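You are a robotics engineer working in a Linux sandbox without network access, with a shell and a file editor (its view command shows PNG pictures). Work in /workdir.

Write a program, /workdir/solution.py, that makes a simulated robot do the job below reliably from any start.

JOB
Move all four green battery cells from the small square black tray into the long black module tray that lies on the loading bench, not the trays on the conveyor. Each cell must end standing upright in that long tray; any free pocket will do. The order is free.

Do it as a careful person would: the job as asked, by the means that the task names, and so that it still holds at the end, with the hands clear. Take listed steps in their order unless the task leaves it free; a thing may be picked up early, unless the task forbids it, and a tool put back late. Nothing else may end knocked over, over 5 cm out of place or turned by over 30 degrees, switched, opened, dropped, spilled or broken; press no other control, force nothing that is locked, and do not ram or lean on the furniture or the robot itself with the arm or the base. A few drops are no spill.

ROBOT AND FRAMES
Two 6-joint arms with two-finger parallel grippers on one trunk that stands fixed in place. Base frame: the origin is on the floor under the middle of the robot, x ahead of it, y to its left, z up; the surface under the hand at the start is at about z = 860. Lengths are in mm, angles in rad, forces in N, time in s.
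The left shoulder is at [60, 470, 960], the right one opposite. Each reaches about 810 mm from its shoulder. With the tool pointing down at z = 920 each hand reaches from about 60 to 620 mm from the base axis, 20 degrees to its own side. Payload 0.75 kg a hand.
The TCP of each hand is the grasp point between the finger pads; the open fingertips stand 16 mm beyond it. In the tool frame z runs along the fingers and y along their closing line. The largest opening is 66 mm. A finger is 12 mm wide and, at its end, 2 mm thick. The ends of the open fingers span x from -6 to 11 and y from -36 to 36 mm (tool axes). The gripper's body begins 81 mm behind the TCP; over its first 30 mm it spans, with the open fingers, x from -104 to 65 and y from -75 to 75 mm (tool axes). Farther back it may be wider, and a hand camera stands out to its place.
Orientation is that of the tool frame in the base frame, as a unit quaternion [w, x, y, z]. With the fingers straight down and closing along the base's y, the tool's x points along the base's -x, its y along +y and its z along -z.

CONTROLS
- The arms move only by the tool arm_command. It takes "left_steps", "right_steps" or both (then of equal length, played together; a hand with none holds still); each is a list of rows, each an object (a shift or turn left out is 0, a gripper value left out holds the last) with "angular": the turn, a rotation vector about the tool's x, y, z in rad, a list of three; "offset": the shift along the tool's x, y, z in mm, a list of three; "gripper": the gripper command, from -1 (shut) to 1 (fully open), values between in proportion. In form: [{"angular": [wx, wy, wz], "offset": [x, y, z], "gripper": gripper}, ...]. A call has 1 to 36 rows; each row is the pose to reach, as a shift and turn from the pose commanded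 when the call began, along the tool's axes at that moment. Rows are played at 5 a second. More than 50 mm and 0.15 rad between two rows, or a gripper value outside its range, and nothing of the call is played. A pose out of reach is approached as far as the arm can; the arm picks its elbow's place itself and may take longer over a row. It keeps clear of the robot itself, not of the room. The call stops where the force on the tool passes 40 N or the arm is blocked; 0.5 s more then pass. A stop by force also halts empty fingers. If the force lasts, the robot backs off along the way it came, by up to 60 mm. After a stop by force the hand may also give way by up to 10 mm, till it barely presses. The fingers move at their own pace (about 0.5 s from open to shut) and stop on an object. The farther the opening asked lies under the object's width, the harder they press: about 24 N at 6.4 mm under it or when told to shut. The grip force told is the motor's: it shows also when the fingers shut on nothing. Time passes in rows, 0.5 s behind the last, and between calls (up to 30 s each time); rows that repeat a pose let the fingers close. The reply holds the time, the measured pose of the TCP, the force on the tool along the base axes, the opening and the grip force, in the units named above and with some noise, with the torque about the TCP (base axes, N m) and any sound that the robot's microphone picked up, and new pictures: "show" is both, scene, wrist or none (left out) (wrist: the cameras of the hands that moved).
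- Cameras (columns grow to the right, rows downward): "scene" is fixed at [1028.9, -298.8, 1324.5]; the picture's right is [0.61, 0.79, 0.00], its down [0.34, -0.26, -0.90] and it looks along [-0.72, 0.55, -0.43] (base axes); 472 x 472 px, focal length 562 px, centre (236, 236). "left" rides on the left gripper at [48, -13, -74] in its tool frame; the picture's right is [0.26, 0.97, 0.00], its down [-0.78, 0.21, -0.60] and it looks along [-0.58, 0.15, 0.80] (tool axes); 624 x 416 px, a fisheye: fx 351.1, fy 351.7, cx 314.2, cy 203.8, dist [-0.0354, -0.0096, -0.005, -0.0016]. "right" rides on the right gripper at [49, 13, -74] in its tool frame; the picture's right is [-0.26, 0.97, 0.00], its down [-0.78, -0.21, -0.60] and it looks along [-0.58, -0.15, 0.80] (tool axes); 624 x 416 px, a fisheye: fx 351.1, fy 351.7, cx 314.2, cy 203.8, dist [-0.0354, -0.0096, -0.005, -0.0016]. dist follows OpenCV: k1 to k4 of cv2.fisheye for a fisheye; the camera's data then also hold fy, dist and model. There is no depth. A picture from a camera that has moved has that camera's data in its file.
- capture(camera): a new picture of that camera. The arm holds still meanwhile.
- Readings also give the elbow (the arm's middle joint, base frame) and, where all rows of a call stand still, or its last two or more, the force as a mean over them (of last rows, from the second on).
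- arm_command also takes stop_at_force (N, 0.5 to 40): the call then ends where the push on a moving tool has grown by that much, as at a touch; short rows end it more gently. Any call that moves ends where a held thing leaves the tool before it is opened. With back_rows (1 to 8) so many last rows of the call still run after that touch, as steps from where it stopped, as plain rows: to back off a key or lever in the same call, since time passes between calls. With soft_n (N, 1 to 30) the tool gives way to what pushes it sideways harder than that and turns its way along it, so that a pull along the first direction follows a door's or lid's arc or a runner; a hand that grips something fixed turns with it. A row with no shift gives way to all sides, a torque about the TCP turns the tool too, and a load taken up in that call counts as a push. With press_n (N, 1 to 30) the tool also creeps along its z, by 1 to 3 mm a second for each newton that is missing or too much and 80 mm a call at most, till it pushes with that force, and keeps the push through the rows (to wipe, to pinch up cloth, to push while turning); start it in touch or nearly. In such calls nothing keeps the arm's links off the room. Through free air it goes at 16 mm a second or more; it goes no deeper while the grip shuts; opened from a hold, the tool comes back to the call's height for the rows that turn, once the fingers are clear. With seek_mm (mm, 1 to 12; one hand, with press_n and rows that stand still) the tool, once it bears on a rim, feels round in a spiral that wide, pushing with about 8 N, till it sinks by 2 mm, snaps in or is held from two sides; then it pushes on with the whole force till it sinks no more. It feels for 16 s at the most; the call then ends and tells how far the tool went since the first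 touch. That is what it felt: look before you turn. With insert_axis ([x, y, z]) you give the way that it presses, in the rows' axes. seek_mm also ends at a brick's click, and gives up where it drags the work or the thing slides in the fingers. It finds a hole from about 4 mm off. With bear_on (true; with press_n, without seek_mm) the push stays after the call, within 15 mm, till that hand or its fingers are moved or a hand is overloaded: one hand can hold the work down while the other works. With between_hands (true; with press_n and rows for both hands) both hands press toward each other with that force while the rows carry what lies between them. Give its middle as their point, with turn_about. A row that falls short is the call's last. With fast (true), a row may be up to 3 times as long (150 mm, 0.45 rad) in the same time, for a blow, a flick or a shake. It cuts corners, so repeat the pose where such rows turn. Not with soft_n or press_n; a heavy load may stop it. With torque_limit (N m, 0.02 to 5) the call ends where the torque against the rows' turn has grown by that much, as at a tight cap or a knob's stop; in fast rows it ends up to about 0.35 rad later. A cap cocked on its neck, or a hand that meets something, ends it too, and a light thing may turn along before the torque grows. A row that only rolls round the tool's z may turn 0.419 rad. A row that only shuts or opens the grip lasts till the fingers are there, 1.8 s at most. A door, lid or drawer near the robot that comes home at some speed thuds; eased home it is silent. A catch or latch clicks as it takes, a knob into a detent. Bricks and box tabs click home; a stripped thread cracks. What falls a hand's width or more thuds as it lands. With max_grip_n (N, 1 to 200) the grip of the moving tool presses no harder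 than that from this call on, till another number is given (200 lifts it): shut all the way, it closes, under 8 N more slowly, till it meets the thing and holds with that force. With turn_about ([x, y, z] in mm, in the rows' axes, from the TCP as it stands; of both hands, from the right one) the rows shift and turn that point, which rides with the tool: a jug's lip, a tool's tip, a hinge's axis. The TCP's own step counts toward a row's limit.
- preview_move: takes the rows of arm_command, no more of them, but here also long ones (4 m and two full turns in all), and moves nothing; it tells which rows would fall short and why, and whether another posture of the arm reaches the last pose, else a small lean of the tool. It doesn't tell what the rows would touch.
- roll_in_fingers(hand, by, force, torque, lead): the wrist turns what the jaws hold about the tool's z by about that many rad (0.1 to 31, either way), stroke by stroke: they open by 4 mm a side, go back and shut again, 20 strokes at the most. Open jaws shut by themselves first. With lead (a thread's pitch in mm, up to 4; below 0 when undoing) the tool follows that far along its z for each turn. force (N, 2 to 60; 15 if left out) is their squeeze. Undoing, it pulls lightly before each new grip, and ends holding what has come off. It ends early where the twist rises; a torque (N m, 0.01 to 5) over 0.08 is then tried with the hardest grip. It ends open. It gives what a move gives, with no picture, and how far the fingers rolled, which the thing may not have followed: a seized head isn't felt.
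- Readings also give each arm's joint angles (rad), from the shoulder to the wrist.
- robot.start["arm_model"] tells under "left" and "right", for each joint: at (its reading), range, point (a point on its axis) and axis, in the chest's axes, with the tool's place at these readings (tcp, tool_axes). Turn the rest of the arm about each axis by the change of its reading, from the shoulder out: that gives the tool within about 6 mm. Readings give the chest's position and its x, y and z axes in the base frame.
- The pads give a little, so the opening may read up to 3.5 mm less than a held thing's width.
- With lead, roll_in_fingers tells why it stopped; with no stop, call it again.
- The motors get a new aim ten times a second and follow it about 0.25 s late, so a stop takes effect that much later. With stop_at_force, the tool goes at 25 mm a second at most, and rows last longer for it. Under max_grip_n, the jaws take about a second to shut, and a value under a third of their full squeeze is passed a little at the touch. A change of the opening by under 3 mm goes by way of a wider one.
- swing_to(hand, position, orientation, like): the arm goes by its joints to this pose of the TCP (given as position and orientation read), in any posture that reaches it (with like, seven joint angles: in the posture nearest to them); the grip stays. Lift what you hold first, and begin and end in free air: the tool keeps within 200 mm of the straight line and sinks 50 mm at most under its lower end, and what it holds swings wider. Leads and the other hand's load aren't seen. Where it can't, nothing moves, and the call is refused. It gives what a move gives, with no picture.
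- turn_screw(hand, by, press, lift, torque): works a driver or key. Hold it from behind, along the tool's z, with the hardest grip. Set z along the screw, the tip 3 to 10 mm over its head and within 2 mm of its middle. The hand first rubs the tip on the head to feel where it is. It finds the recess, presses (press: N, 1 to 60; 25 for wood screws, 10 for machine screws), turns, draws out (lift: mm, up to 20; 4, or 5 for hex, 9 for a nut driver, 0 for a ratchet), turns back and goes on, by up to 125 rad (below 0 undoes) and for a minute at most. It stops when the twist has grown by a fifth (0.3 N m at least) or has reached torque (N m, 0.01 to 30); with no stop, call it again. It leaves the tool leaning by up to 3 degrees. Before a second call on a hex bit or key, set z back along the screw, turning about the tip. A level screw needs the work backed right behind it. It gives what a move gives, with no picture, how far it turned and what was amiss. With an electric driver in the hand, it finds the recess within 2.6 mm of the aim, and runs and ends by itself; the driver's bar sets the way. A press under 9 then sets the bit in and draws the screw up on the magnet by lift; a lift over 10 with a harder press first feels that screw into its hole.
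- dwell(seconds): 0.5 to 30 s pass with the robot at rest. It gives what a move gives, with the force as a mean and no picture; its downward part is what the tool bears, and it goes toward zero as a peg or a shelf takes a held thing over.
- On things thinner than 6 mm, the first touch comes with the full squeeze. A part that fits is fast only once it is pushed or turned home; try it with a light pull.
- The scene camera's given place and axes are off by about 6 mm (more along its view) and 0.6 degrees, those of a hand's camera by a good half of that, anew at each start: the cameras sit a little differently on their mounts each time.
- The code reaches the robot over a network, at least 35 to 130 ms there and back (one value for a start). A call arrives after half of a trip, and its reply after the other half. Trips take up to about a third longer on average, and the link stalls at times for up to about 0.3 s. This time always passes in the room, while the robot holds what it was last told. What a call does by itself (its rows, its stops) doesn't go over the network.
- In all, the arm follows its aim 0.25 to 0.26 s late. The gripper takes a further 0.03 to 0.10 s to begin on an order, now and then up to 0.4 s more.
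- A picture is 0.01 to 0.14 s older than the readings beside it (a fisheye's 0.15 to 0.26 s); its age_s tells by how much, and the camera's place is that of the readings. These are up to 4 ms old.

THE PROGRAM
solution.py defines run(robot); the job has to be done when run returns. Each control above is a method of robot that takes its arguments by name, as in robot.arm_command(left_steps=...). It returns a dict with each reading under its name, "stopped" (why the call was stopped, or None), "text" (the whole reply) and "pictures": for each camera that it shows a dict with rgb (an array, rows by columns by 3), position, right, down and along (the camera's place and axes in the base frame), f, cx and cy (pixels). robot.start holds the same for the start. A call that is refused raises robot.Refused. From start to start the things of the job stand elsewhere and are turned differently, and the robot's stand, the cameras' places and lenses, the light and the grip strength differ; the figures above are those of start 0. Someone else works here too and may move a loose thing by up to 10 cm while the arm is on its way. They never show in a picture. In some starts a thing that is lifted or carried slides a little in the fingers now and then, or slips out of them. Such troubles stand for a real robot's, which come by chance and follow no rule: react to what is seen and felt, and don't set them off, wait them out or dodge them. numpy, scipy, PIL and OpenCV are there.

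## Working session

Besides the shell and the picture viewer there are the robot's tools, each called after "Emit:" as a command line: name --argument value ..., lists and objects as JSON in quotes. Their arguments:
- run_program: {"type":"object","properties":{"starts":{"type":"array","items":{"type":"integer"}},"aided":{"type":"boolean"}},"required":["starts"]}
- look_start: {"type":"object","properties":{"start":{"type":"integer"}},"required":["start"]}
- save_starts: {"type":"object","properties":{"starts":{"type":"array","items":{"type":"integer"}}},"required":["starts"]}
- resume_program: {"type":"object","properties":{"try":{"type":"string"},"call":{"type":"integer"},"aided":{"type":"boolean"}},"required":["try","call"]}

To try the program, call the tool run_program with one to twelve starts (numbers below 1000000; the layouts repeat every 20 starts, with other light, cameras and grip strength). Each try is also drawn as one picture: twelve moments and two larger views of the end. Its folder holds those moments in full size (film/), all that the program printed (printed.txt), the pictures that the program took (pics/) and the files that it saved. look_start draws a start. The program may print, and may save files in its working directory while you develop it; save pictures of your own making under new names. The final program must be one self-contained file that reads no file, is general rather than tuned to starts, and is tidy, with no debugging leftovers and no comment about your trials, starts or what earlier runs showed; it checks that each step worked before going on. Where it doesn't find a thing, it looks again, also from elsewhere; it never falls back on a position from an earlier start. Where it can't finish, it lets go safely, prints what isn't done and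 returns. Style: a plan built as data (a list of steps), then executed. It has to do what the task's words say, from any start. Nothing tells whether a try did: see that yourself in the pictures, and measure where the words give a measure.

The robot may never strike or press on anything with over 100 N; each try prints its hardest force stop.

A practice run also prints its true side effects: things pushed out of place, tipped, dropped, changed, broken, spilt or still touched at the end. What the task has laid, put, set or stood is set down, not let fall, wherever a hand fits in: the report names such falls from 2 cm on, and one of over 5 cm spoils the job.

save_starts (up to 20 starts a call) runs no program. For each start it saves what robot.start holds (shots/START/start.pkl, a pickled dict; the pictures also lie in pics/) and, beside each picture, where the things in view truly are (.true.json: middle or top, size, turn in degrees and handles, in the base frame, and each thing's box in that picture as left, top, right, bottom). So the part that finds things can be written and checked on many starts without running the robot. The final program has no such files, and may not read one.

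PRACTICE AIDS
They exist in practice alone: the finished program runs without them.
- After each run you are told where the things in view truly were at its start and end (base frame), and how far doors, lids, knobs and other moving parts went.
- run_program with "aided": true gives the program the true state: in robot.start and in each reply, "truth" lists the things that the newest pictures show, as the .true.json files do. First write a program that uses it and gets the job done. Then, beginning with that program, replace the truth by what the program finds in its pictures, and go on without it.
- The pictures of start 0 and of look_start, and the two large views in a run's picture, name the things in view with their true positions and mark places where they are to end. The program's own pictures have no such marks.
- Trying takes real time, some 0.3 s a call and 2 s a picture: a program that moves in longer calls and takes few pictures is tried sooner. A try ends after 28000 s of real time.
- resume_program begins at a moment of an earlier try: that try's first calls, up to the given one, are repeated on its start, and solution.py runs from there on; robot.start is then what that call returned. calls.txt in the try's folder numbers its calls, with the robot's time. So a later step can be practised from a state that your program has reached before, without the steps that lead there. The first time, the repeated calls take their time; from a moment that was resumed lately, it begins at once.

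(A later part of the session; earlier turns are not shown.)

```bash
mkdir -p /workdir/dev; cd /workdir; cat > solution.py <<'EOF'
import numpy as np, pickle, os, time
from scipy.spatial.transform import Rotation as Rot

LOG=[]
def pose(r,h):
    q=r[h+'_orientation']
    return np.array(r[h+'_position'],float), Rot.from_quat([q[1],q[2],q[3],q[0]]).as_matrix()
def toolR(yaw,lean):
    return Rot.from_euler('z',yaw).as_matrix()@Rot.from_euler('y',-lean).as_matrix()@np.diag([-1.,1,-1])
SH={'left':np.array([60,470.]),'right':np.array([60,-470.])}
def radial(h,p): d=np.array(p[:2])-SH[h]; return np.arctan2(d[1],d[0])
class A:
    def __init__(s,robot,h):
        s.robot=robot; s.h=h; s.r=robot.start; s.cp,s.cR=pose(s.r,h)
    def go(s,p,R,tag='',step=30,hold=0,grip=None,**kw):
        off=s.cR.T@(np.array(p)-s.cp); ang=Rot.from_matrix(s.cR.T@R).as_rotvec()
        n=int(max(1,np.ceil(np.linalg.norm(off)/step),np.ceil(np.linalg.norm(ang)/0.1)))
        rows=[{'offset':list(off*min(1,k/n)),'angular':list(ang*min(1,k/n))} for k in range(1,n+1+hold)]
        if grip is not None:
            for r in rows: r['gripper']=grip
        s.r=s.robot.arm_command(**{s.h+'_steps':rows},**kw)
        s.cp=np.array(p,float); s.cR=R
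        mp,mR=pose(s.r,s.h)
        print(tag,'t',s.r['time_s'],'cmd',s.cp.round(1),'err',(mp-s.cp).round(1),'rot',np.degrees(Rot.from_matrix(mR@R.T).as_rotvec()).round(2),'F',s.r[s.h+'_wrist_force'],'w',s.r[s.h+'_grip_width'],s.r[s.h+'_grasp_force'],s.r['stopped'])
        LOG.append((tag,s.cp.copy(),R.copy(),dict(s.r)))
        return s.r
def run(robot):
    print(os.getcwd(), os.listdir('.'), [m for m in dir(robot) if not m.startswith('_')])
    a=A(robot,'left')
    c=np.array([400,171,931.])
    yaw=radial('left',c)
    R=toolR(yaw,0)
    a.go([300,200,1080],toolR(yaw,0),'high',show='wrist')
    print(a.r['text'])
    a.go([300,200,1080],toolR(yaw,-0.4),'high lean in',show='wrist')
    a.go([360,171,1000],R,'mid',show='wrist')
    a.go([400,171,1000],R,'mid',show='wrist')
    a.go([400,171,1000],R,'same',show='wrist')
    a.go([400,171,970],R,'low',show='wrist')
    for k in range(1,7): a.go([400+k,171,970],R,'x+')
    for k in range(1,13): a.go([406-k,171,970],R,'x-')
    for k in range(1,7): a.go([394,171,970+2*k],R,'z+')
    for k in range(1,7): a.go([394,171,982-2*k],R,'z-')
    for k in range(1,7): a.go([394,171+k,970],R,'y+')
    p=[490,280,1000]
    a.go(p,toolR(radial('left',p),0),'mod',show='wrist')
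    p=[490,280,950]
    a.go(p,toolR(radial('left',p),0),'mod low',show='wrist')
    a.go(p,toolR(radial('left',p),0.3),'mod lean',show='wrist')
    a.go(p,toolR(radial('left',p),0.3),'mod lean',show='wrist',grip=-1,hold=3)
    a.go(p,toolR(0,0),'mod yaw0',show='both',grip=-0.45,hold=3)
    print(robot.preview_move(left_steps=[{'offset':[-300,0,0]}])['text'])
    pickle.dump((robot.start,LOG),open('log.pkl','wb'))
EOF
```

```text
(no output)
```

Emit:
run_program --starts '[0]' --aided true

```text
start 0: the program ran to its end; ended at 46 s after 48 calls; force stops 0; side effects: none; picture: runs/002_start0/film.png
truly, at the start (base frame, mm): green battery cell middle [400.0, 171.0, 898.0], turned 180.0 degrees; module tray top [548.0, 110.0, 866.0], turned 180.0 degrees; green battery cell middle [276.0, 171.0, 898.0], turned 180.0 degrees; green battery cell middle [389.0, 48.0, 898.0], turned -180.0 degrees; green battery cell middle [266.0, 48.0, 898.0], turned 180.0 degrees; spare tray middle [343.0, 110.0, 870.0], turned 180.0 degrees; module tray middle [548.0, 110.0, 870.0], turned 180.0 degrees; kitchen scale tare button middle [709.0, 205.0, 879.0], slid to -0.0 (shut 0.0, open 2.0)
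truly, at the end (base frame, mm): green battery cell middle [400.0, 171.0, 898.0], turned 180.0 degrees; module tray top [548.0, 110.0, 866.0], turned 180.0 degrees; green battery cell middle [276.0, 171.0, 898.0], turned 180.0 degrees; green battery cell middle [389.0, 48.0, 898.0], turned -180.0 degrees; green battery cell middle [266.0, 48.0, 898.0], turned 180.0 degrees; module tray middle [548.0, 110.0, 870.0], turned 180.0 degrees; spare tray middle [343.0, 110.0, 870.0], turned 180.0 degrees; kitchen scale tare button middle [709.0, 205.0, 879.0], slid to -0.0 (shut 0.0, open 2.0); kitchen scale middle [795.0, 260.0, 869.0], turned -90.0 degrees; scan button middle [782.0, 40.0, 890.0], slid to -0.0 (shut 0.0, open 4.0); code reader middle [788.0, 40.0, 876.0], turned 180.0 degrees; reject tray middle [843.0, 550.0, 873.0], turned 180.0 degrees
truly, parts that move: kitchen scale tare button slides from 0 (shut) to 2 (open) mm: -0 at the start, -0 to -0 on the way, -0 at the end; scan button slides from 0 (shut) to 4 (open) mm: -0 at the start, -0 to -0 on the way, -0 at the end
21  1.26 -0.15] F [1.2, -0.9, -6.9] w 66.0 0.0 None
z+ t 25.9 cmd [394. 171. 978.] err [ -1.1   1.2 -13.8] rot [ 1.21  1.26 -0.15] F [-2.2, 0.8, -7.8] w 66.0 0.1 None
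z+ t 26.8 cmd [394. 171. 980.] err [ -1.9   1.6 -14.7] rot [ 1.4   1.43 -0.15] F [1.0, -0.4, -7.8] w 66.0 0.0 None
z+ t 27.6 cmd [394. 171. 982.] err [ -0.9   1.1 -13.2] rot [ 1.21  1.26 -0.15] F [-2.1, 1.9, -8.3] w 66.0 0.0 None
z- t 28.4 cmd [394. 171. 980.] err [ -0.4   0.7 -10.8] rot [ 1.17  1.15 -0.15] F [10.2, -9.6, 0.5] w 66.0 0.0 None
z- t 29.2 cmd [394. 171. 978.] err [-0.2  0.3 -8.9] rot [ 1.02  1.08 -0.15] F [9.2, -7.4, 0.4] w 66.0 0.1 None
z- t 30.0 cmd [394. 171. 976.] err [ 1.  -0.9 -6.9] rot [ 0.75  0.7  -0.15] F [10.6, -10.6, 3.2] w 66.0 0.0 None
z- t 30.8 cmd [394. 171. 974.] err [ 1.4 -1.2 -5. ] rot [ 0.71  0.59 -0.15] F [12.0, -10.0, 3.9] w 66.0 0.0 None
z- t 31.6 cmd [394. 171. 972.] err [ 1.  -0.7 -6.1] rot [ 0.56  0.52 -0.15] F [11.2, -11.3, 2.9] w 66.0 0.0 None
z- t 32.4 cmd [394. 171. 970.] err [ 0.6 -0.5 -5.9] rot [ 0.71  0.59 -0.15] F [12.3, -10.1, 3.0] w 66.0 0.0 None
y+ t 33.3 cmd [394. 172. 970.] err [ 0.4 -1.  -6.7] rot [ 0.75  0.7  -0.15] F [11.0, -11.9, 3.2] w 66.0 0.1 None
y+ t 34.1 cmd [394. 173. 970.] err [-0.3 -1.3 -8. ] rot [ 0.79  0.8  -0.15] F [13.7, -13.2, 3.7] w 66.0 0.1 None
y+ t 35.0 cmd [394. 174. 970.] err [-0.1 -1.2 -8.6] rot [ 0.9   0.76 -0.15] F [14.4, -13.2, 2.0] w 66.0 0.1 None
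y+ t 35.8 cmd [394. 175. 970.] err [-0.2 -0.8 -9.6] rot [ 0.98  0.98 -0.15] F [14.8, -14.4, 2.2] w 66.0 0.1 None
y+ t 36.6 cmd [394. 176. 970.] err [ -0.5  -0.6 -11.2] rot [ 1.17  1.15 -0.04] F [15.6, -15.0, 2.0] w 66.0 0.1 None
y+ t 37.5 cmd [394. 177. 970.] err [ -0.5  -0.5 -10.9] rot [ 1.17  1.15 -0.04] F [15.5, -14.8, 1.0] w 66.0 0.1 None
mod t 39.2 cmd [ 490.  280. 1000.] err [-3.  -1.8  2.1] rot [-0.11  0.02 -0.4 ] F [-18.2, 7.5, -6.3] w 66.0 0.1 None
mod low t 40.2 cmd [490. 280. 950.] err [-1.5 -1.4  7.1] rot [-0.16 -0.2  -0.17] F [2.4, -1.3, 7.2] w 66.0 0.0 None
mod lean t 41.6 cmd [490. 280. 950.] err [ -0.5  -0.3 -12.7] rot [ 0.66  2.02 -0.06] F [17.6, -8.2, -0.5] w 66.0 0.1 None
mod lean t 43.5 cmd [490. 280. 950.] err [ -0.8   0.  -12.3] rot [ 0.35  1.6  -0.21] F [11.6, -5.0, -3.4] w 0.0 17.9 None
mod yaw0 t 45.9 cmd [490. 280. 950.] err [-1.   0.3  1.6] rot [-0.11 -0.11 -0.23] F [-17.2, 6.3, -3.2] w 18.0 0.1 None
left hand would fall short: row 1 (row 1: the arm is stretched; short by 186.0 mm and 0.0 rad; no clear posture reaches the last pose from here)
```

```bash
cd /workdir; ls runs/002_start0 runs/002_start0/*/; head -c 6500 runs/002_start0/printed.txt; head -5 runs/002_start0/calls.txt | cut -c1-300
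```

```text
runs/002_start0:
calls.txt
film
film.png
log.pkl
pics
printed.txt
solution.py

runs/002_start0/film/:
00_0s.png
01_5s.png
02_10s.png
03_10s.png
04_16s.png
05_22s.png
06_28s.png
07_33s.png
08_39s.png
09_39s.png
10_46s.png
11_46s.png

runs/002_start0/pics/:
000_left.json
000_left.png
000_right.json
000_right.png
000_scene.json
000_scene.png
001_left.json
001_left.png
002_left.json
002_left.png
003_left.json
003_left.png
005_left.json
005_left.png
006_left.json
006_left.png
007_left.json
007_left.png
049_left.json
049_left.png
051_left.json
051_left.png
052_left.json
052_left.png
053_left.json
053_left.png
054_left.json
054_left.png
054_scene.json
054_scene.png
/workdir/runs/002_start0 ['.link', 'solution.py', 'printed.txt', 'pics'] ['Refused', 'start']
high t 2.2 cmd [ 300.  200. 1080.] err [0.4 1.7 3.4] rot [-0.19 -0.17  0.58] F [-4.1, 5.0, -0.7] w 66.0 0.2 None
time_s: 2.2
left_position: [300.4, 201.7, 1083.4]
left_orientation: [0.002, 0.348, 0.937, -0.001]
left_wrist_force: [-4.1, 5.0, -0.7]
left_moment: [0.11, 0.14, -0.02]
left_grip_width: 66.0
left_grasp_force: 0.2
left_joint angles: [0.841, 0.002, 0.0, 1.491, -0.002, 1.642, 0.129]
left_elbow: [100.0, 425.0, 1260.1]
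right_position: [284.6, -56.1, 1064.9]
right_orientation: [-0.002, -0.002, 1.0, -0.003]
right_wrist_force: [5.5, 8.7, 6.6]
right_moment: [-0.29, 0.31, 0.03]
right_grip_width: 66.0
right_grasp_force: 0.1
right_joint angles: [1.073, 0.424, 0.0, 0.96, 0.0, 1.765, 1.07]
right_elbow: [144.9, -313.9, 1209.0]
left joints allow a turn about the tool's z of: [3.142, -2.793]
chest position: [-0.0, 0.0, 959.8]
chest axes: [[1.0, 0.0, 0.0], [0.0, 1.0, 0.0], [0.0, 0.0, 1.0]]
high lean in t 3.7 cmd [ 300.  200. 1080.] err [-1.2  0.2  1.2] rot [-0.07 -0.46 -0.03] F [-13.4, 13.0, -8.9] w 66.0 0.1 None
mid t 5.1 cmd [ 360.  171. 1000.] err [ 0.4 -0.8 -9.4] rot [ 1.32  1.22 -0.04] F [14.4, -16.1, 2.5] w 66.0 0.1 None
mid t 6.2 cmd [ 400.  171. 1000.] err [-2.3  0.2  2.4] rot [-0.04 -0.11 -0.04] F [-14.2, 11.8, -5.9] w 66.0 0.0 None
same t 7.1 cmd [ 400.  171. 1000.] err [-1.3 -0.2  2.5] rot [-0.19 -0.17 -0.04] F [-13.7, 11.5, -6.4] w 66.0 0.0 None
low t 7.9 cmd [400. 171. 970.] err [1.2 0.  8.8] rot [-0.31 -0.5  -0.04] F [2.1, -1.7, 5.7] w 66.0 0.1 None
x+ t 8.8 cmd [401. 171. 970.] err [0.  0.5 6.7] rot [-0.31 -0.5  -0.04] F [-0.5, 0.1, 5.5] w 66.0 0.0 None
x+ t 9.6 cmd [402. 171. 970.] err [-0.8  0.7  5.2] rot [-0.16 -0.43  0.  ] F [-8.3, 5.6, 0.8] w 66.0 0.0 None
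x+ t 10.4 cmd [403. 171. 970.] err [-0.9  1.   3.4] rot [-0.08 -0.21 -0.04] F [-11.6, 8.9, -1.7] w 66.0 0.0 None
x+ t 11.2 cmd [404. 171. 970.] err [-1.6  0.9  2.2] rot [ 0.11 -0.04 -0.04] F [-14.2, 11.7, -4.0] w 66.0 0.0 None
x+ t 12.0 cmd [405. 171. 970.] err [-1.4  1.   2.3] rot [-0.04 -0.11 -0.04] F [-14.4, 10.9, -4.6] w 66.0 0.2 None
x+ t 12.8 cmd [406. 171. 970.] err [-2.2  1.   2.4] rot [-0.08 -0.21 -0.04] F [-12.9, 10.0, -4.2] w 66.0 0.0 None
x- t 13.7 cmd [405. 171. 970.] err [-1.   0.9  2.4] rot [-0.08 -0.21 -0.04] F [-12.0, 10.0, -2.4] w 66.0 0.1 None
x- t 14.5 cmd [404. 171. 970.] err [0.1 0.8 2.5] rot [-0.08 -0.21 -0.04] F [-6.0, 5.3, -0.2] w 66.0 0.0 None
x- t 15.3 cmd [403. 171. 970.] err [1.1 0.8 2.4] rot [-0.08 -0.21 -0.04] F [-0.7, -0.6, 3.3] w 66.0 0.1 None
x- t 16.1 cmd [402. 171. 970.] err [1.9 0.7 1.9] rot [ 0.07 -0.15 -0.04] F [6.5, -4.1, 5.8] w 66.0 0.1 None
x- t 16.9 cmd [401. 171. 970.] err [2.9 0.7 1.7] rot [ 0.07 -0.15 -0.04] F [6.0, -4.0, 6.3] w 66.0 0.0 None
x- t 17.7 cmd [400. 171. 970.] err [2.1 0.5 0.3] rot [ 0.15  0.07 -0.15] F [7.8, -5.5, 5.3] w 66.0 0.1 None
x- t 18.5 cmd [399. 171. 970.] err [ 2.   1.2 -1.8] rot [ 0.34  0.24 -0.15] F [9.4, -7.2, 4.0] w 66.0 0.0 None
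x- t 19.3 cmd [398. 171. 970.] err [ 1.8  1.  -3.4] rot [ 0.42  0.46 -0.15] F [10.2, -7.8, 4.3] w 66.0 0.2 None
x- t 20.1 cmd [397. 171. 970.] err [ 1.6  0.6 -3.9] rot [ 0.52  0.41 -0.15] F [11.6, -9.8, 3.2] w 66.0 0.0 None
x- t 21.0 cmd [396. 171. 970.] err [ 1.9 -0.2 -4.3] rot [ 0.52  0.41 -0.15] F [11.4, -9.6, 3.6] w 66.0 0.1 None
x- t 21.8 cmd [395. 171. 970.] err [ 2.2  0.6 -5.5] rot [ 0.71  0.59 -0.15] F [11.9, -10.3, 3.5] w 66.0 0.1 None
x- t 22.6 cmd [394. 171. 970.] err [ 1.4 -0.4 -7.1] rot [ 0.75  0.7  -0.15] F [11.2, -10.8, 3.7] w 66.0 0.1 None
z+ t 23.5 cmd [394. 171. 972.] err [ 1.   0.3 -9.5] rot [ 0.9   0.76 -0.15] F [3.0, -2.3, -4.5] w 66.0 0.0 None
z+ t 24.3 cmd [394. 171. 974.] err [ -0.3   0.2 -11.2] rot [ 0.98  0.98 -0.15] F [1.6, -1.7, -5.9] w 66.0 0.1 None
z+ t 25.1 cmd [394. 171. 976.] err [ -1.    1.  -12.8] rot [ 1.21  1.26 -0.15] F [1.2, -0.9, -6.9] w 66.0 0.0 None
z+ t 25.9 cmd [394. 171. 978.] err [ -1.1   1.2 -13.8] rot [ 1.21  1.26 -0.15] F [-2.2, 0.8, -7.8] w 66.0 0.1 None
z+ t 26.8 cmd [394. 171. 980.] err [ -1.9   1.6 -14.7] rot [ 1.4   1.43 -0.15] F [1.0, -0.4, -7.8] w 66.0 0.0 None
z+ t 27.6 cmd [394. 171. 982.] err [ -0.9   1.1 -13.2] rot [ 1.21  1.26 -0.15] F [-2.1, 1.9, -8.3] w 66.0 0.0 None
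z- t 28.4 cmd [394. 171. 980.] err [ -0.4   0.7 -10.8] rot [ 1.17  1.15 -0.15] F [10.2, -9.6, 0.5] w 66.0 0.0 None
z- t 29.2 cmd [394. 171. 978.] err [-0.2  0.3 -8.9] rot [ 1.02  1.08 -0.15] F [9.2, -7.4, 0.4] w 66.0 0.1 None
z- t 30.0 cmd [394. 171. 976.] err [ 1.  -0.9 -6.9] rot [ 0.75  0.7  -0.15] F [10.6, -10.6, 3.2] w 66.0 0.0 None
z- t 30.8 cmd [394. 171. 974.] err [ 1.4 -1.2 -5. ] rot [ 0.71  0.59 -0.15] F [12.0, -10.0, 3.9] w 66.0 0.0 None
z- t 31.6 cmd [394. 171. 972.] err [ 1.  -0.7 -6.1] rot [ 0.56  0.52 -0.15] F [11.2, -11.3, 2.9] w 66.0 0.0 None
z- t 32.4 cmd [394. 171. 970.] err [ 0.6 -0.5 -5.9] rot [ 0.71  0.59 -0.15] F [12.3, -10.1, 3.0] w 66.0 0.0 None
y+ t 33.3 cmd [394. 172. 970.] err [ 0.4 -1.  -6.7] rot [ 0.75  0.7  -0.15] F [11.0, -11.9, 3.2] w 66.0 0.1 None
y+ t 34.1 cmd [394. 173. 970.] err [-0.3 -1.3 -8. ] rot [ 0.79  0.8  -0.15] F [13.7, -13.2, 3.7] w 66.0 0.1 None
y+ t 35.0 cmd [394. 174. 970.] err [-0.1 -1.2 -8.6] rot [ 0.9   0.76 -0.15] F [14.4, -13.2, 2.0] w 66.0 0.1 None
y+ t 35.8 cmd [394. 175. 970.] err [-0.2 -0.8 -9.6] rot [ 0.98  0.98 -0.15] F [14.8, -14.4, 2.2] w 66.0 0.1 None
y+ t 36.6 cmd [394. 176. 970.] err [ -0.5  -0.6 -11.2] rot [ 1.17  1.15 -0.04] F [15.6, -15.0, 2.0] w 66.0 0.1 None
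y+ t 37.5 cmd [394. 177. 970.] err [ -0.5  -0.5 -10.9] rot [ 1.17  1.15 -0.04] F [15.5, -14.8, 1.0] w 66.0 0.1 None
mod t 39.2 cmd [ 490.  280. 1000.] err [-3.  -1.8  2.1] rot [-0.11  0.02 -0.4 ] F [-18.2, 7.5, -6.3] w 66.0 0.1 None
mod low t 40.2 cmd [490. 280. 950.] err [-1.5 -1.4  7.1] rot [-0.16 -0.2  -0.17] F [2.4, -1.3, 7.2] w 66.0 0.0 None
mod lean t 41.6 cmd [490. 280. 950.] err [ -0.5  -0.3 -12.7] rot [ 0.66  2.02 -0.06] F [17.6, -8.2, -0.5] w 66.0 0.1 None
mod lean t 43.5 cmd [490. 280. 950.] err [ -0.8   0.  -12.3] rot [ 0.35  1.6  -0.21] F [11.6, -5.0, -3.4] w 0.0 17.9 None
mod yaw0 t 45.9 cmd [490. 280. 950.] err [-1.   0.3  1.6] rot [-0.11 -0.11 -0.23] F [-17.2, 6.3, -3.2] w 18.0 0.1 None
left hand would fall short: row 1 (row 1: the arm is stretched; short by 186.0 mm and 0.0 rad; no clear posture reaches the last pose from here)
1 2.2 s arm_command
2 3.7 s arm_command
3 5.1 s arm_command
4 6.2 s arm_command
5 7.1 s arm_command
```

```bash
cd /workdir; python3 -c "
import cv2, numpy as np
ims=[cv2.imread(f'runs/002_start0/pics/{n}_left.png') for n in ['001','002','003','005','007','049','051','052','053']]
m=np.vstack([np.hstack(ims[r*3:r*3+3]) for r in range(3)])
cv2.imwrite(f'pics/m2.png',(255*(m/255.)**0.6).astype(np.uint8))
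"
```

```text
(no output)
```

View /workdir/pics/m2.png

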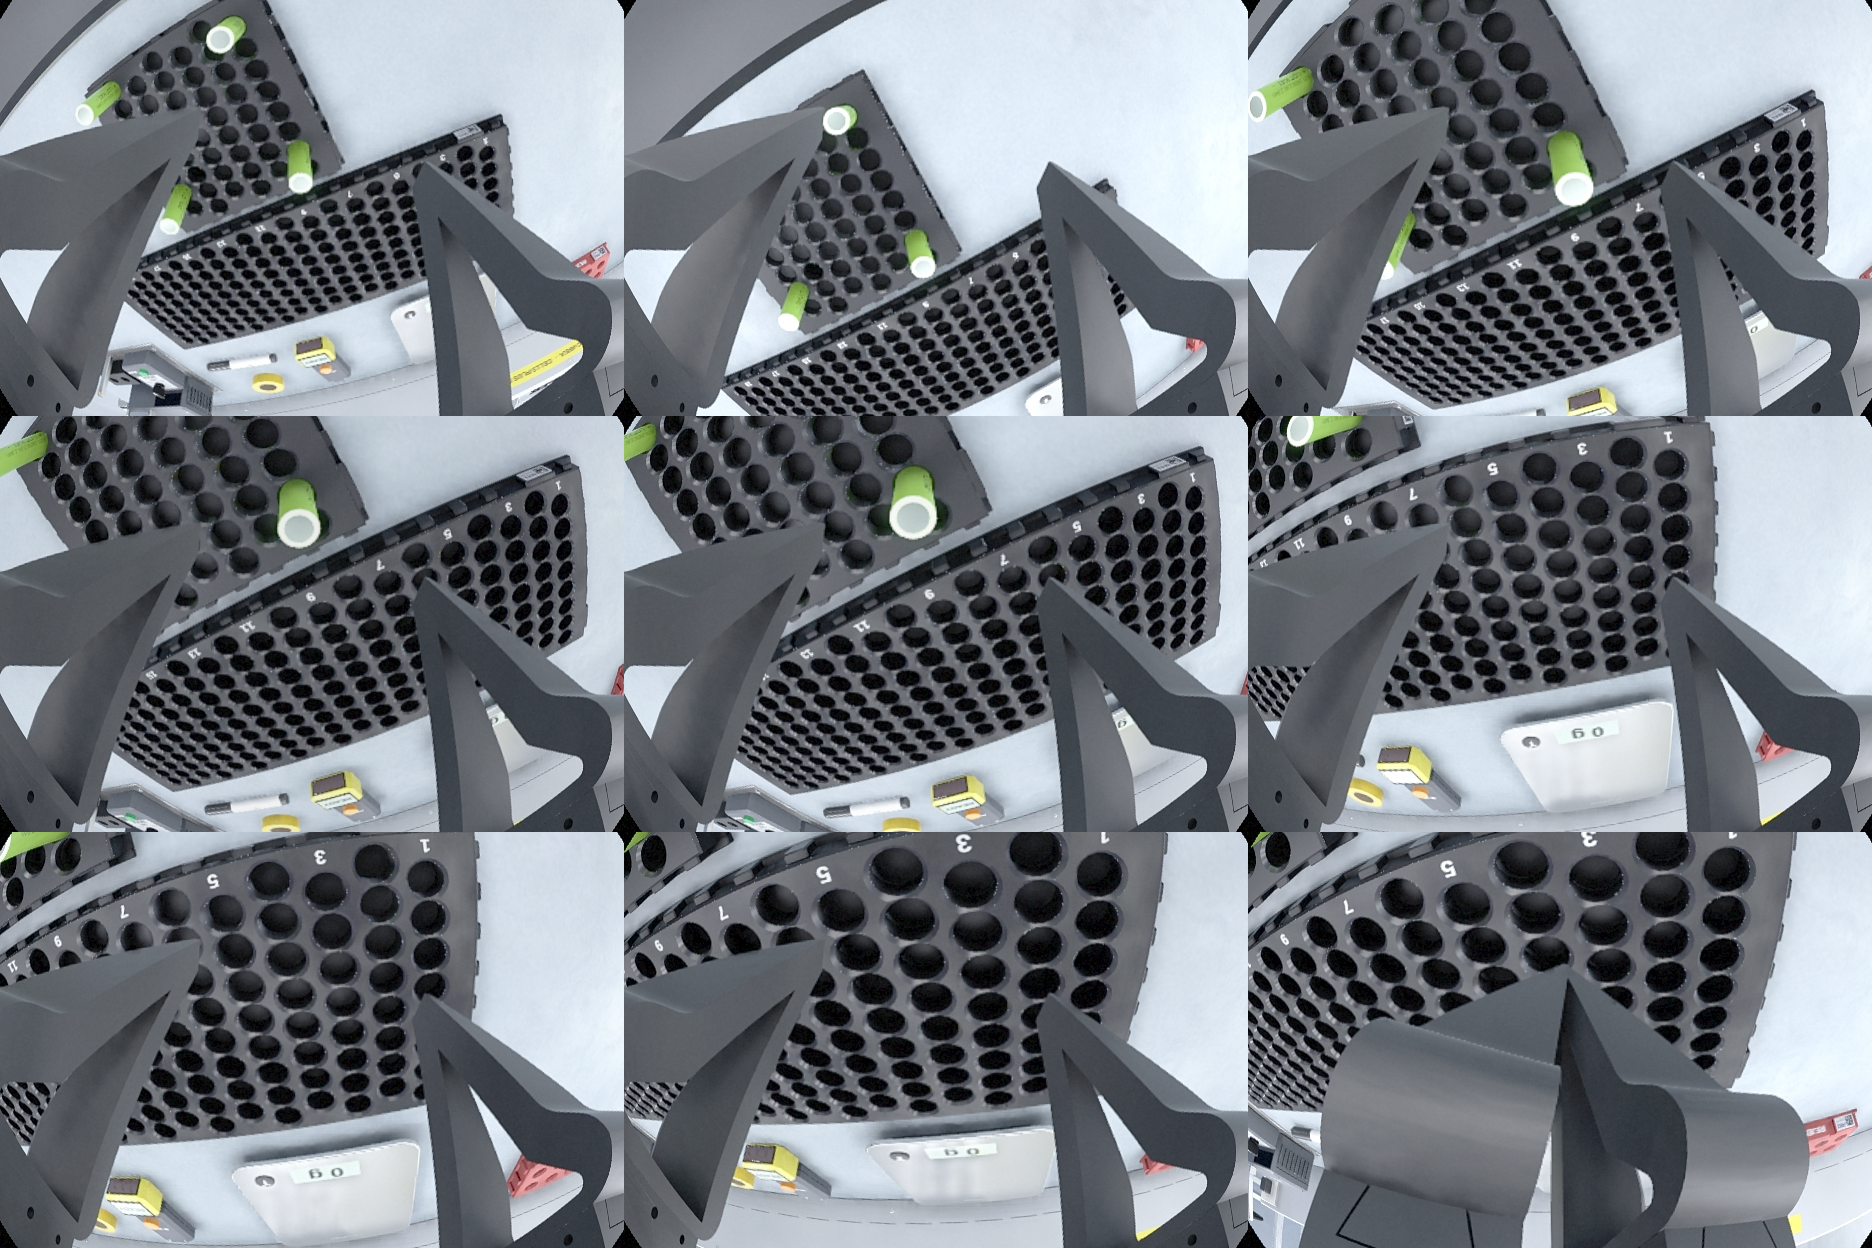

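```bash
cd /workdir; cat > dev/geo.py <<'EOF'
import numpy as np, cv2, pickle
from scipy.spatial.transform import Rotation as Rot
class Cam:
    def __init__(s,pic):
        s.rgb=pic['rgb']; s.p=np.array(pic['position'],float)
        R=np.column_stack([pic['right'],pic['down'],pic['along']]); u,_,v=np.linalg.svd(R); s.R=u@v
        s.f=np.array([pic['f'],pic.get('fy',pic['f'])]); s.c=np.array([pic['cx'],pic['cy']])
        s.k=np.array(pic['dist']) if pic.get('model')=='fisheye' else None
    def proj(s,P):
        X=(np.asarray(P,float)-s.p)@s.R
        if s.k is None: return X[...,:2]/X[...,2:]*s.f+s.c
        r=np.hypot(X[...,0],X[...,1])+1e-9; t=np.arctan2(r,X[...,2]); t2=np.minimum(t,1.25)**2
        td=t*(1+t2*(s.k[0]+t2*(s.k[1]+t2*(s.k[2]+t2*s.k[3]))))
        return X[...,:2]*(td/r)[...,None]*s.f+s.c
    def bird(s,x0,x1,y0,y1,z,res):
        X,Y=np.meshgrid(np.arange(x0,x1,res),np.arange(y0,y1,res),indexing='ij')
        uv=s.proj(np.dstack([X,Y,np.full_like(X,z,dtype=float)])).astype(np.float32)
        return cv2.remap(s.rgb,uv[...,0],uv[...,1],cv2.INTER_CUBIC)
def gam(m,g=0.6): return (255*(m/255.)**g).astype(np.uint8)
def save(n,m): cv2.imwrite('/workdir/pics/'+n,m[...,::-1] if m.ndim==3 else m)
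EOF
cd dev; python3 -c "
from geo import *
st,L=pickle.load(open('../runs/002_start0/log.pkl','rb'))
P=[l[3]['pictures']['left'] for l in L if l[3].get('pictures')]
print(L[0][3].get('truth'))
a=[Cam(P[i]).bird(220,680,-20,400,880,0.7) for i in (0,3,6)]
save('a.png',gam(np.hstack(a)))
a=[Cam(P[i]).bird(440,560,240,360,880,0.2) for i in (6,7,8)]
save('b.png',gam(np.hstack(a),0.5))
"
```

```text
[{'name': 'green battery cell', 'centre': [400.0, 171.0, 898.0], 'size': [18.0, 18.0, 65.0], 'yaw': 180.0, 'tilt': 0, 'foot_top_z': [866.0, 931.0]}, {'name': 'module tray', 'top': [548.0, 110.0, 866.0], 'size': [180.0, 500.0], 'yaw': 180.0}, {'name': 'green battery cell', 'centre': [276.0, 171.0, 898.0], 'size': [18.0, 18.0, 65.0], 'yaw': 180.0, 'tilt': 0, 'foot_top_z': [866.0, 931.0]}, {'name': 'green battery cell', 'centre': [389.0, 48.0, 898.0], 'size': [18.0, 18.0, 65.0], 'yaw': -180.0, 'tilt': 0, 'foot_top_z': [866.0, 931.0]}, {'name': 'green battery cell', 'centre': [266.0, 48.0, 898.0], 'size': [18.0, 18.0, 65.0], 'yaw': 180.0, 'tilt': 0, 'foot_top_z': [866.0, 931.0]}, {'name': 'spare tray', 'centre': [343.0, 110.0, 870.0], 'size': [192.0, 188.0, 20.0], 'yaw': 180.0, 'tilt': 0, 'foot_top_z': [860.0, 880.0]}, {'name': 'module tray', 'centre': [548.0, 110.0, 870.0], 'size': [192.0, 534.0, 20.0], 'yaw': 180.0, 'tilt': 0, 'foot_top_z': [860.0, 880.0]}]
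```

View /workdir/pics/a.png

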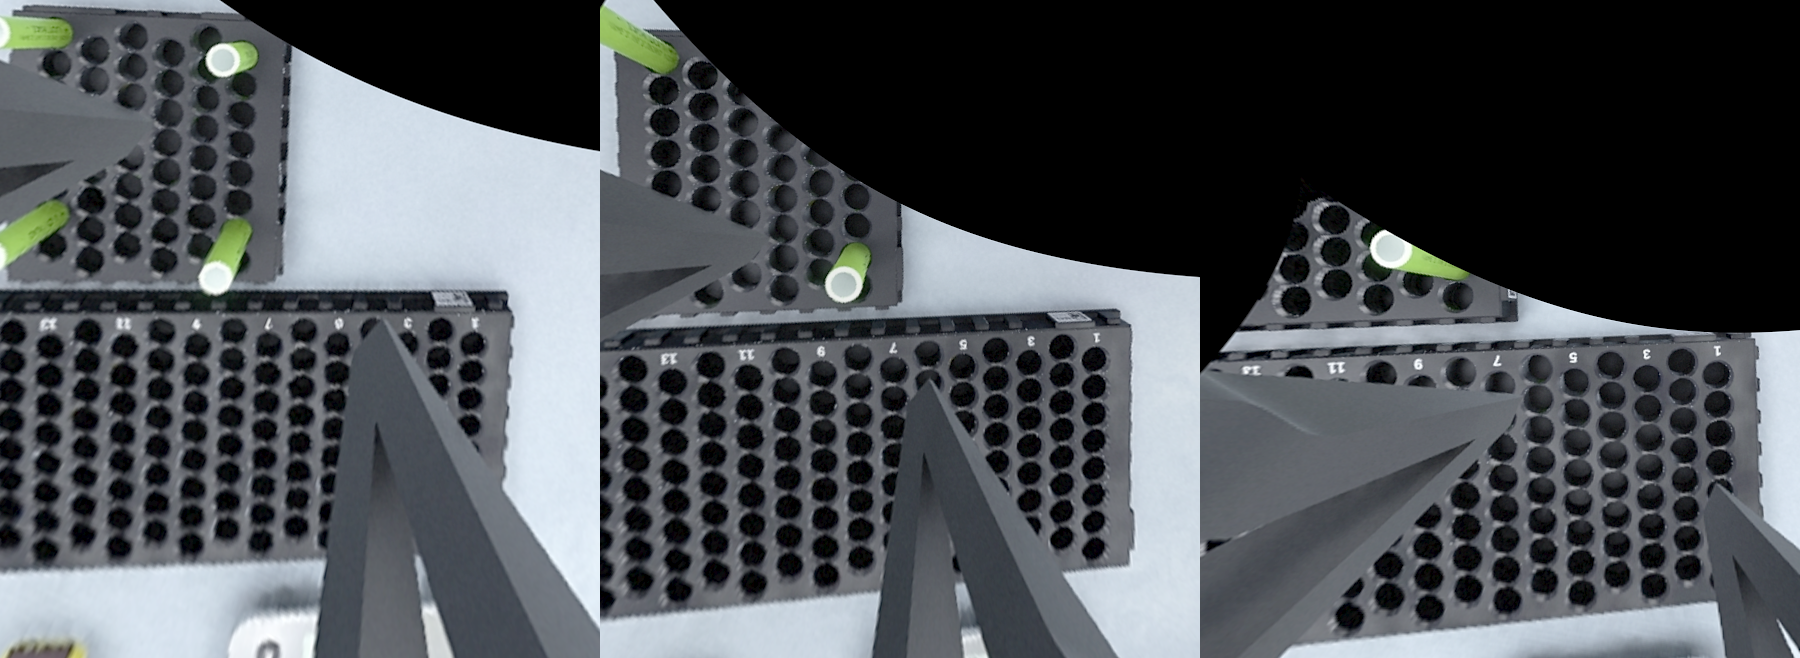

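View /workdir/pics/b.png

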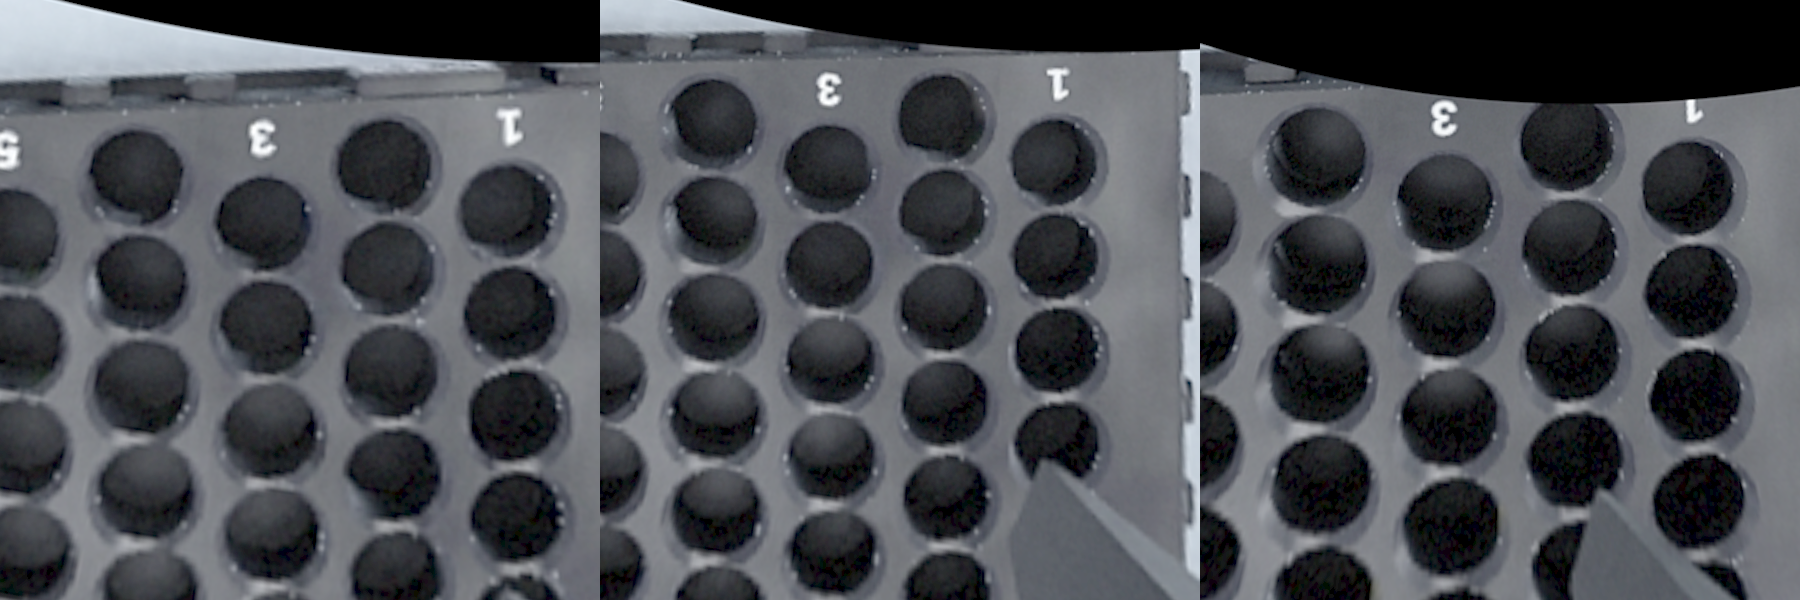

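```bash
cd /workdir; cat > dev/lat0.py <<'EOF'
from geo import *
import copy
from scipy.optimize import least_squares
from scipy.spatial import cKDTree
from scipy import ndimage as ndi
A,B,Z,R0=20.55,24.6,878.5,9.3
def unproj(s,uv):
    m=(np.asarray(uv,float)-s.c)/s.f
    td=np.hypot(m[...,0],m[...,1])+1e-9; t=td.copy()
    for _ in range(8):
        t2=np.minimum(t,1.25)**2; t=td/(1+t2*(s.k[0]+t2*(s.k[1]+t2*(s.k[2]+t2*s.k[3]))))
    return np.concatenate([m*(np.sin(t)/td)[...,None],np.cos(t)[...,None]],-1)@s.R.T
def onplane(s,uv,z):
    d=unproj(s,uv); return s.p+d*((z-s.p[2])/d[...,2])[...,None]
def pockets(cam,res=0.6,thr=0.55):
    h=cam.p[2]-Z; rad=min(h*2.0,420)
    xs=np.arange(cam.p[0]-rad,cam.p[0]+rad,res); ys=np.arange(cam.p[1]-rad,cam.p[1]+rad,res)
    X,Y=np.meshgrid(xs,ys,indexing='ij')
    uv=cam.proj(np.dstack([X,Y,np.full_like(X,Z)])).astype(np.float32)
    g=np.log(cam.rgb.astype(np.float32).mean(2)+10)
    b=cv2.remap(g,uv[...,0],uv[...,1],cv2.INTER_LINEAR)
    ok=(uv[...,0]>1)&(uv[...,0]<622)&(uv[...,1]>1)&(uv[...,1]<414)
    n=int(12/res); r=np.hypot(*np.mgrid[-n:n+1,-n:n+1])*res
    w=(r<11.3).astype(np.float32); t=np.tanh((r-R0)/0.8).astype(np.float32)
    w/=w.sum(); t=t-(t*w).sum(); t/=np.sqrt((t*t*w).sum())
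    f=lambda im,k: cv2.filter2D(im,-1,k.astype(np.float32))
    m=f(b,w); v=f(b*b,w)-m*m
    ncc=f(b,w*t)/np.sqrt(np.maximum(v,0)+0.002)
    ncc[f(ok.astype(np.float32),w)<0.99]=0
    pk=(ncc==ndi.maximum_filter(ncc,int(14/res)))&(ncc>thr)
    I,J=np.nonzero(pk)
    P=np.column_stack([xs[I],ys[J],np.full(len(I),Z)])
    # edge refinement
    an=np.linspace(0,2*np.pi,32,endpoint=False); D=np.column_stack([np.cos(an),np.sin(an),0*an]); rr=np.arange(6.5,12.1,0.2)
    for it in range(2):
        uv=cam.proj(P[:,None,None]+D[None,:,None]*rr[None,None,:,None])
        s=ndi.map_coordinates(g,[uv[...,1],uv[...,0]],order=1,mode='nearest')
        d=ndi.gaussian_filter1d(s,2,axis=2,order=1,mode='nearest')
        e=rr[d.argmax(2)]; W=np.ones_like(e)
        M=np.column_stack([D[:,:2],np.ones(32)])
        for k in range(4):
            sol=np.linalg.solve(np.einsum('na,ai,aj->nij',W,M,M),np.einsum('na,ai,na->ni',W,M,e)[...,None])[...,0]
            W=1/(1+((e-sol@M.T)/0.5)**2)
        P[:,:2]+=sol[:,:2]
    return P,ncc[I,J],sol[:,2],W.mean(1)
def grow(P):
    T=cKDTree(P[:,:2]); n=len(P)
    d,k=T.query(P[:,:2],2); v=P[k[:,1],:2]-P[:,:2]
    left=set(range(n)); out=[]
    order=np.argsort([-len(x) for x in T.query_ball_point(P[:,:2],45)])
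    for s in order:
        if s not in left: continue
        u=v[s] if v[s][0]>0 else -v[s]
        if not 16<np.hypot(*u)<25: continue
        w=np.array([-u[1],u[0]])*B/A
        idx={s:(0,0)}; q=[s]
        while q:
            a=q.pop(0)
            for di,dj in((2,0),(-2,0),(1,1),(1,-1),(-1,1),(-1,-1)):
                dd,b=T.query(P[a,:2]+u*di/2+w*dj)
                if dd<4.5 and b not in idx and b in left: idx[b]=(idx[a][0]+di,idx[a][1]+dj); q.append(b)
        if len(idx)>=8: left-=set(idx); out.append((np.array(list(idx)),np.array(list(idx.values()))))
    return out
def fit(cam,uv,X,free=False):
    c=copy.copy(cam)
    def f(x):
        c.p=cam.p+x[:3]; c.R=Rot.from_rotvec(x[3:6]/100).as_matrix()@cam.R
        Y=X.copy()
        if free:
            Y[:,1]=X[:,1]+(X[:,1]-X[:,1].mean())*x[6]/100
            if free>1: c.f=cam.f*(1+x[7]/100); c.c=cam.c+x[8:10]
        return (c.proj(Y)-uv).ravel()
    r=least_squares(f,np.zeros(6+[0,1,4][int(free)]),loss='soft_l1',f_scale=0.4); e=f(r.x)
    return c,r.x,np.median(np.abs(e))
if __name__=='__main__':
  st,L=pickle.load(open('../runs/002_start0/log.pkl','rb'))
  for l in L:
    if not l[3].get('pictures'): continue
    cam0=cam=Cam(l[3]['pictures']['left'])
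    for it in range(3):
        P,sc,rad,q=pockets(cam); k=q>0.5; P=P[k]; rad=rad[k]
        G=grow(P); G.sort(key=lambda g:-len(g[0])); ii,ij=G[0]
        X=np.column_stack([ij[:,0]*A/2,ij[:,1]*B,np.full(len(ii),Z)]); X[:,:2]+=(P[ii]-X).mean(0)[:2]
        uv=cam.proj(P[ii])
        cam,x,e=fit(cam,uv,X)
    print(l[0],[len(g[0]) for g in G],'dp',(cam.p-cam0.p).round(1),'rot',np.degrees(Rot.from_matrix(cam.R@cam0.R.T).as_rotvec()).round(2),'e %.2f'%e,'r %.2f'%np.median(rad), fit(cam,uv,X,1)[1][6].round(2), fit(cam,uv,X,2)[1][6:].round(2), round(fit(cam,uv,X,2)[2],2))
EOF
cd dev; time python3 lat0.py
```

```text
high [127, 32] dp [-10.3 -33.7  -2.2] rot [ 3.62 -1.65  2.34] e 0.12 r 8.24 0.4 [ 0.4  -0.13  1.77  0.37] 0.11
high lean in [105, 31] dp [-23.9 -11.8  -3.2] rot [ 2.41 -3.47  0.08] e 0.10 r 8.46 0.2 [ 0.19 -0.43  1.64  2.39] 0.1
mid [103, 29, 18] dp [  7.6 -20.4   8.9] rot [ 5.49  0.56 -0.51] e 0.10 r 8.47 0.37 [ 0.36 -0.27  0.15  3.28] 0.09
mid [129, 24] dp [ -3.7 -13.7  -3.3] rot [ 3.76 -1.24 -0.71] e 0.13 r 8.70 0.4 [ 0.71 -0.3   0.16  2.58] 0.1
same [133, 20] dp [  0.6 -18.1  -3.2] rot [ 3.81 -1.13 -0.46] e 0.12 r 8.60 0.3 [ 0.54 -0.17  0.79  2.25] 0.1
low [123, 19] dp [-12.4 -12.4   8. ] rot [ 3.82 -1.11 -0.61] e 0.13 r 8.71 0.33 [ 0.57 -0.21  1.27  1.81] 0.09
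mod [61] dp [  5.5 -12.7  -4.7] rot [ 4.12 -0.13 -1.79] e 0.11 r 9.05 0.29 [ 0.51 -0.52  1.    1.19] 0.1
mod low [54] dp [ -3.2 -10.    9. ] rot [ 4.13  0.11 -0.65] e 0.11 r 9.12 0.33 [ 0.56 -0.53  2.04  1.73] 0.09
mod lean [52] dp [ 15.7 -11.   -1.8] rot [ 4.56  1.8  -1.26] e 0.11 r 8.94 0.14 [ 0.22 -0.43 -3.68  2.78] 0.1
mod lean [43] dp [ 4.5 -8.5 -3.1] rot [ 3.78  0.29 -1.51] e 0.14 r 9.03 0.36 [ 0.39  0.07 -0.24  3.15] 0.1
mod yaw0 [42] dp [  4.  -14.4  -3.2] rot [ 4.27  0.14 -0.82] e 0.11 r 9.30 0.23 [ 0.1   0.67 -0.04  4.45] 0.1
real	2m20.071s
user	1m17.766s
sys	0m59.333s
```

```bash
cd /workdir/dev; python3 -c "
from geo import *
rows=[]
for h in ['left','right']:
  r=[]
  for i in range(0,20,2):
    st=pickle.load(open(f'../shots/{i}/start.pkl','rb'))
    c=Cam(st['pictures'][h]); q=st[h+'_orientation']; R=Rot.from_quat([q[1],q[2],q[3],q[0]]).as_matrix(); p=np.array(st[h+'_position'])
    print(h,i,((c.p-p)@R).round(1),(R.T@c.R)[:,2].round(3)) if i<8 else None
    im=cv2.resize(gam(c.rgb,0.5),None,fx=3,fy=3,interpolation=cv2.INTER_CUBIC)
    t=[]
    for s in (-1,1):
      for x in (-6,0,6):
        u=(c.proj(p+R@[x,33*s,16])+0.5)*3
        cv2.circle(im,tuple(u.astype(int)),2,(255,0,0),-1)
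      u=(c.proj(p+R@[0,33*s,16])*3).astype(int)
      t.append(im[u[1]-90:u[1]+100,u[0]-95:u[0]+95])
    r.append(np.vstack(t))
  rows.append(np.hstack(r))
save('a.png',np.vstack(rows))
"
```

```text
left 0 [ 48.6 -12.5 -74.5] [-0.576  0.152  0.803]
left 2 [ 49.  -12.6 -74.8] [-0.576  0.153  0.803]
left 4 [ 49.2 -12.2 -74.5] [-0.577  0.154  0.802]
left 6 [ 48.1 -12.6 -74.6] [-0.576  0.15   0.803]
right 0 [ 48.3  12.8 -73.3] [-0.578 -0.155  0.801]
right 2 [ 48.5  12.6 -73.5] [-0.577 -0.152  0.802]
right 4 [ 48.3  12.5 -73.3] [-0.576 -0.152  0.803]
right 6 [ 48.7  13.  -73.6] [-0.577 -0.155  0.802]
```

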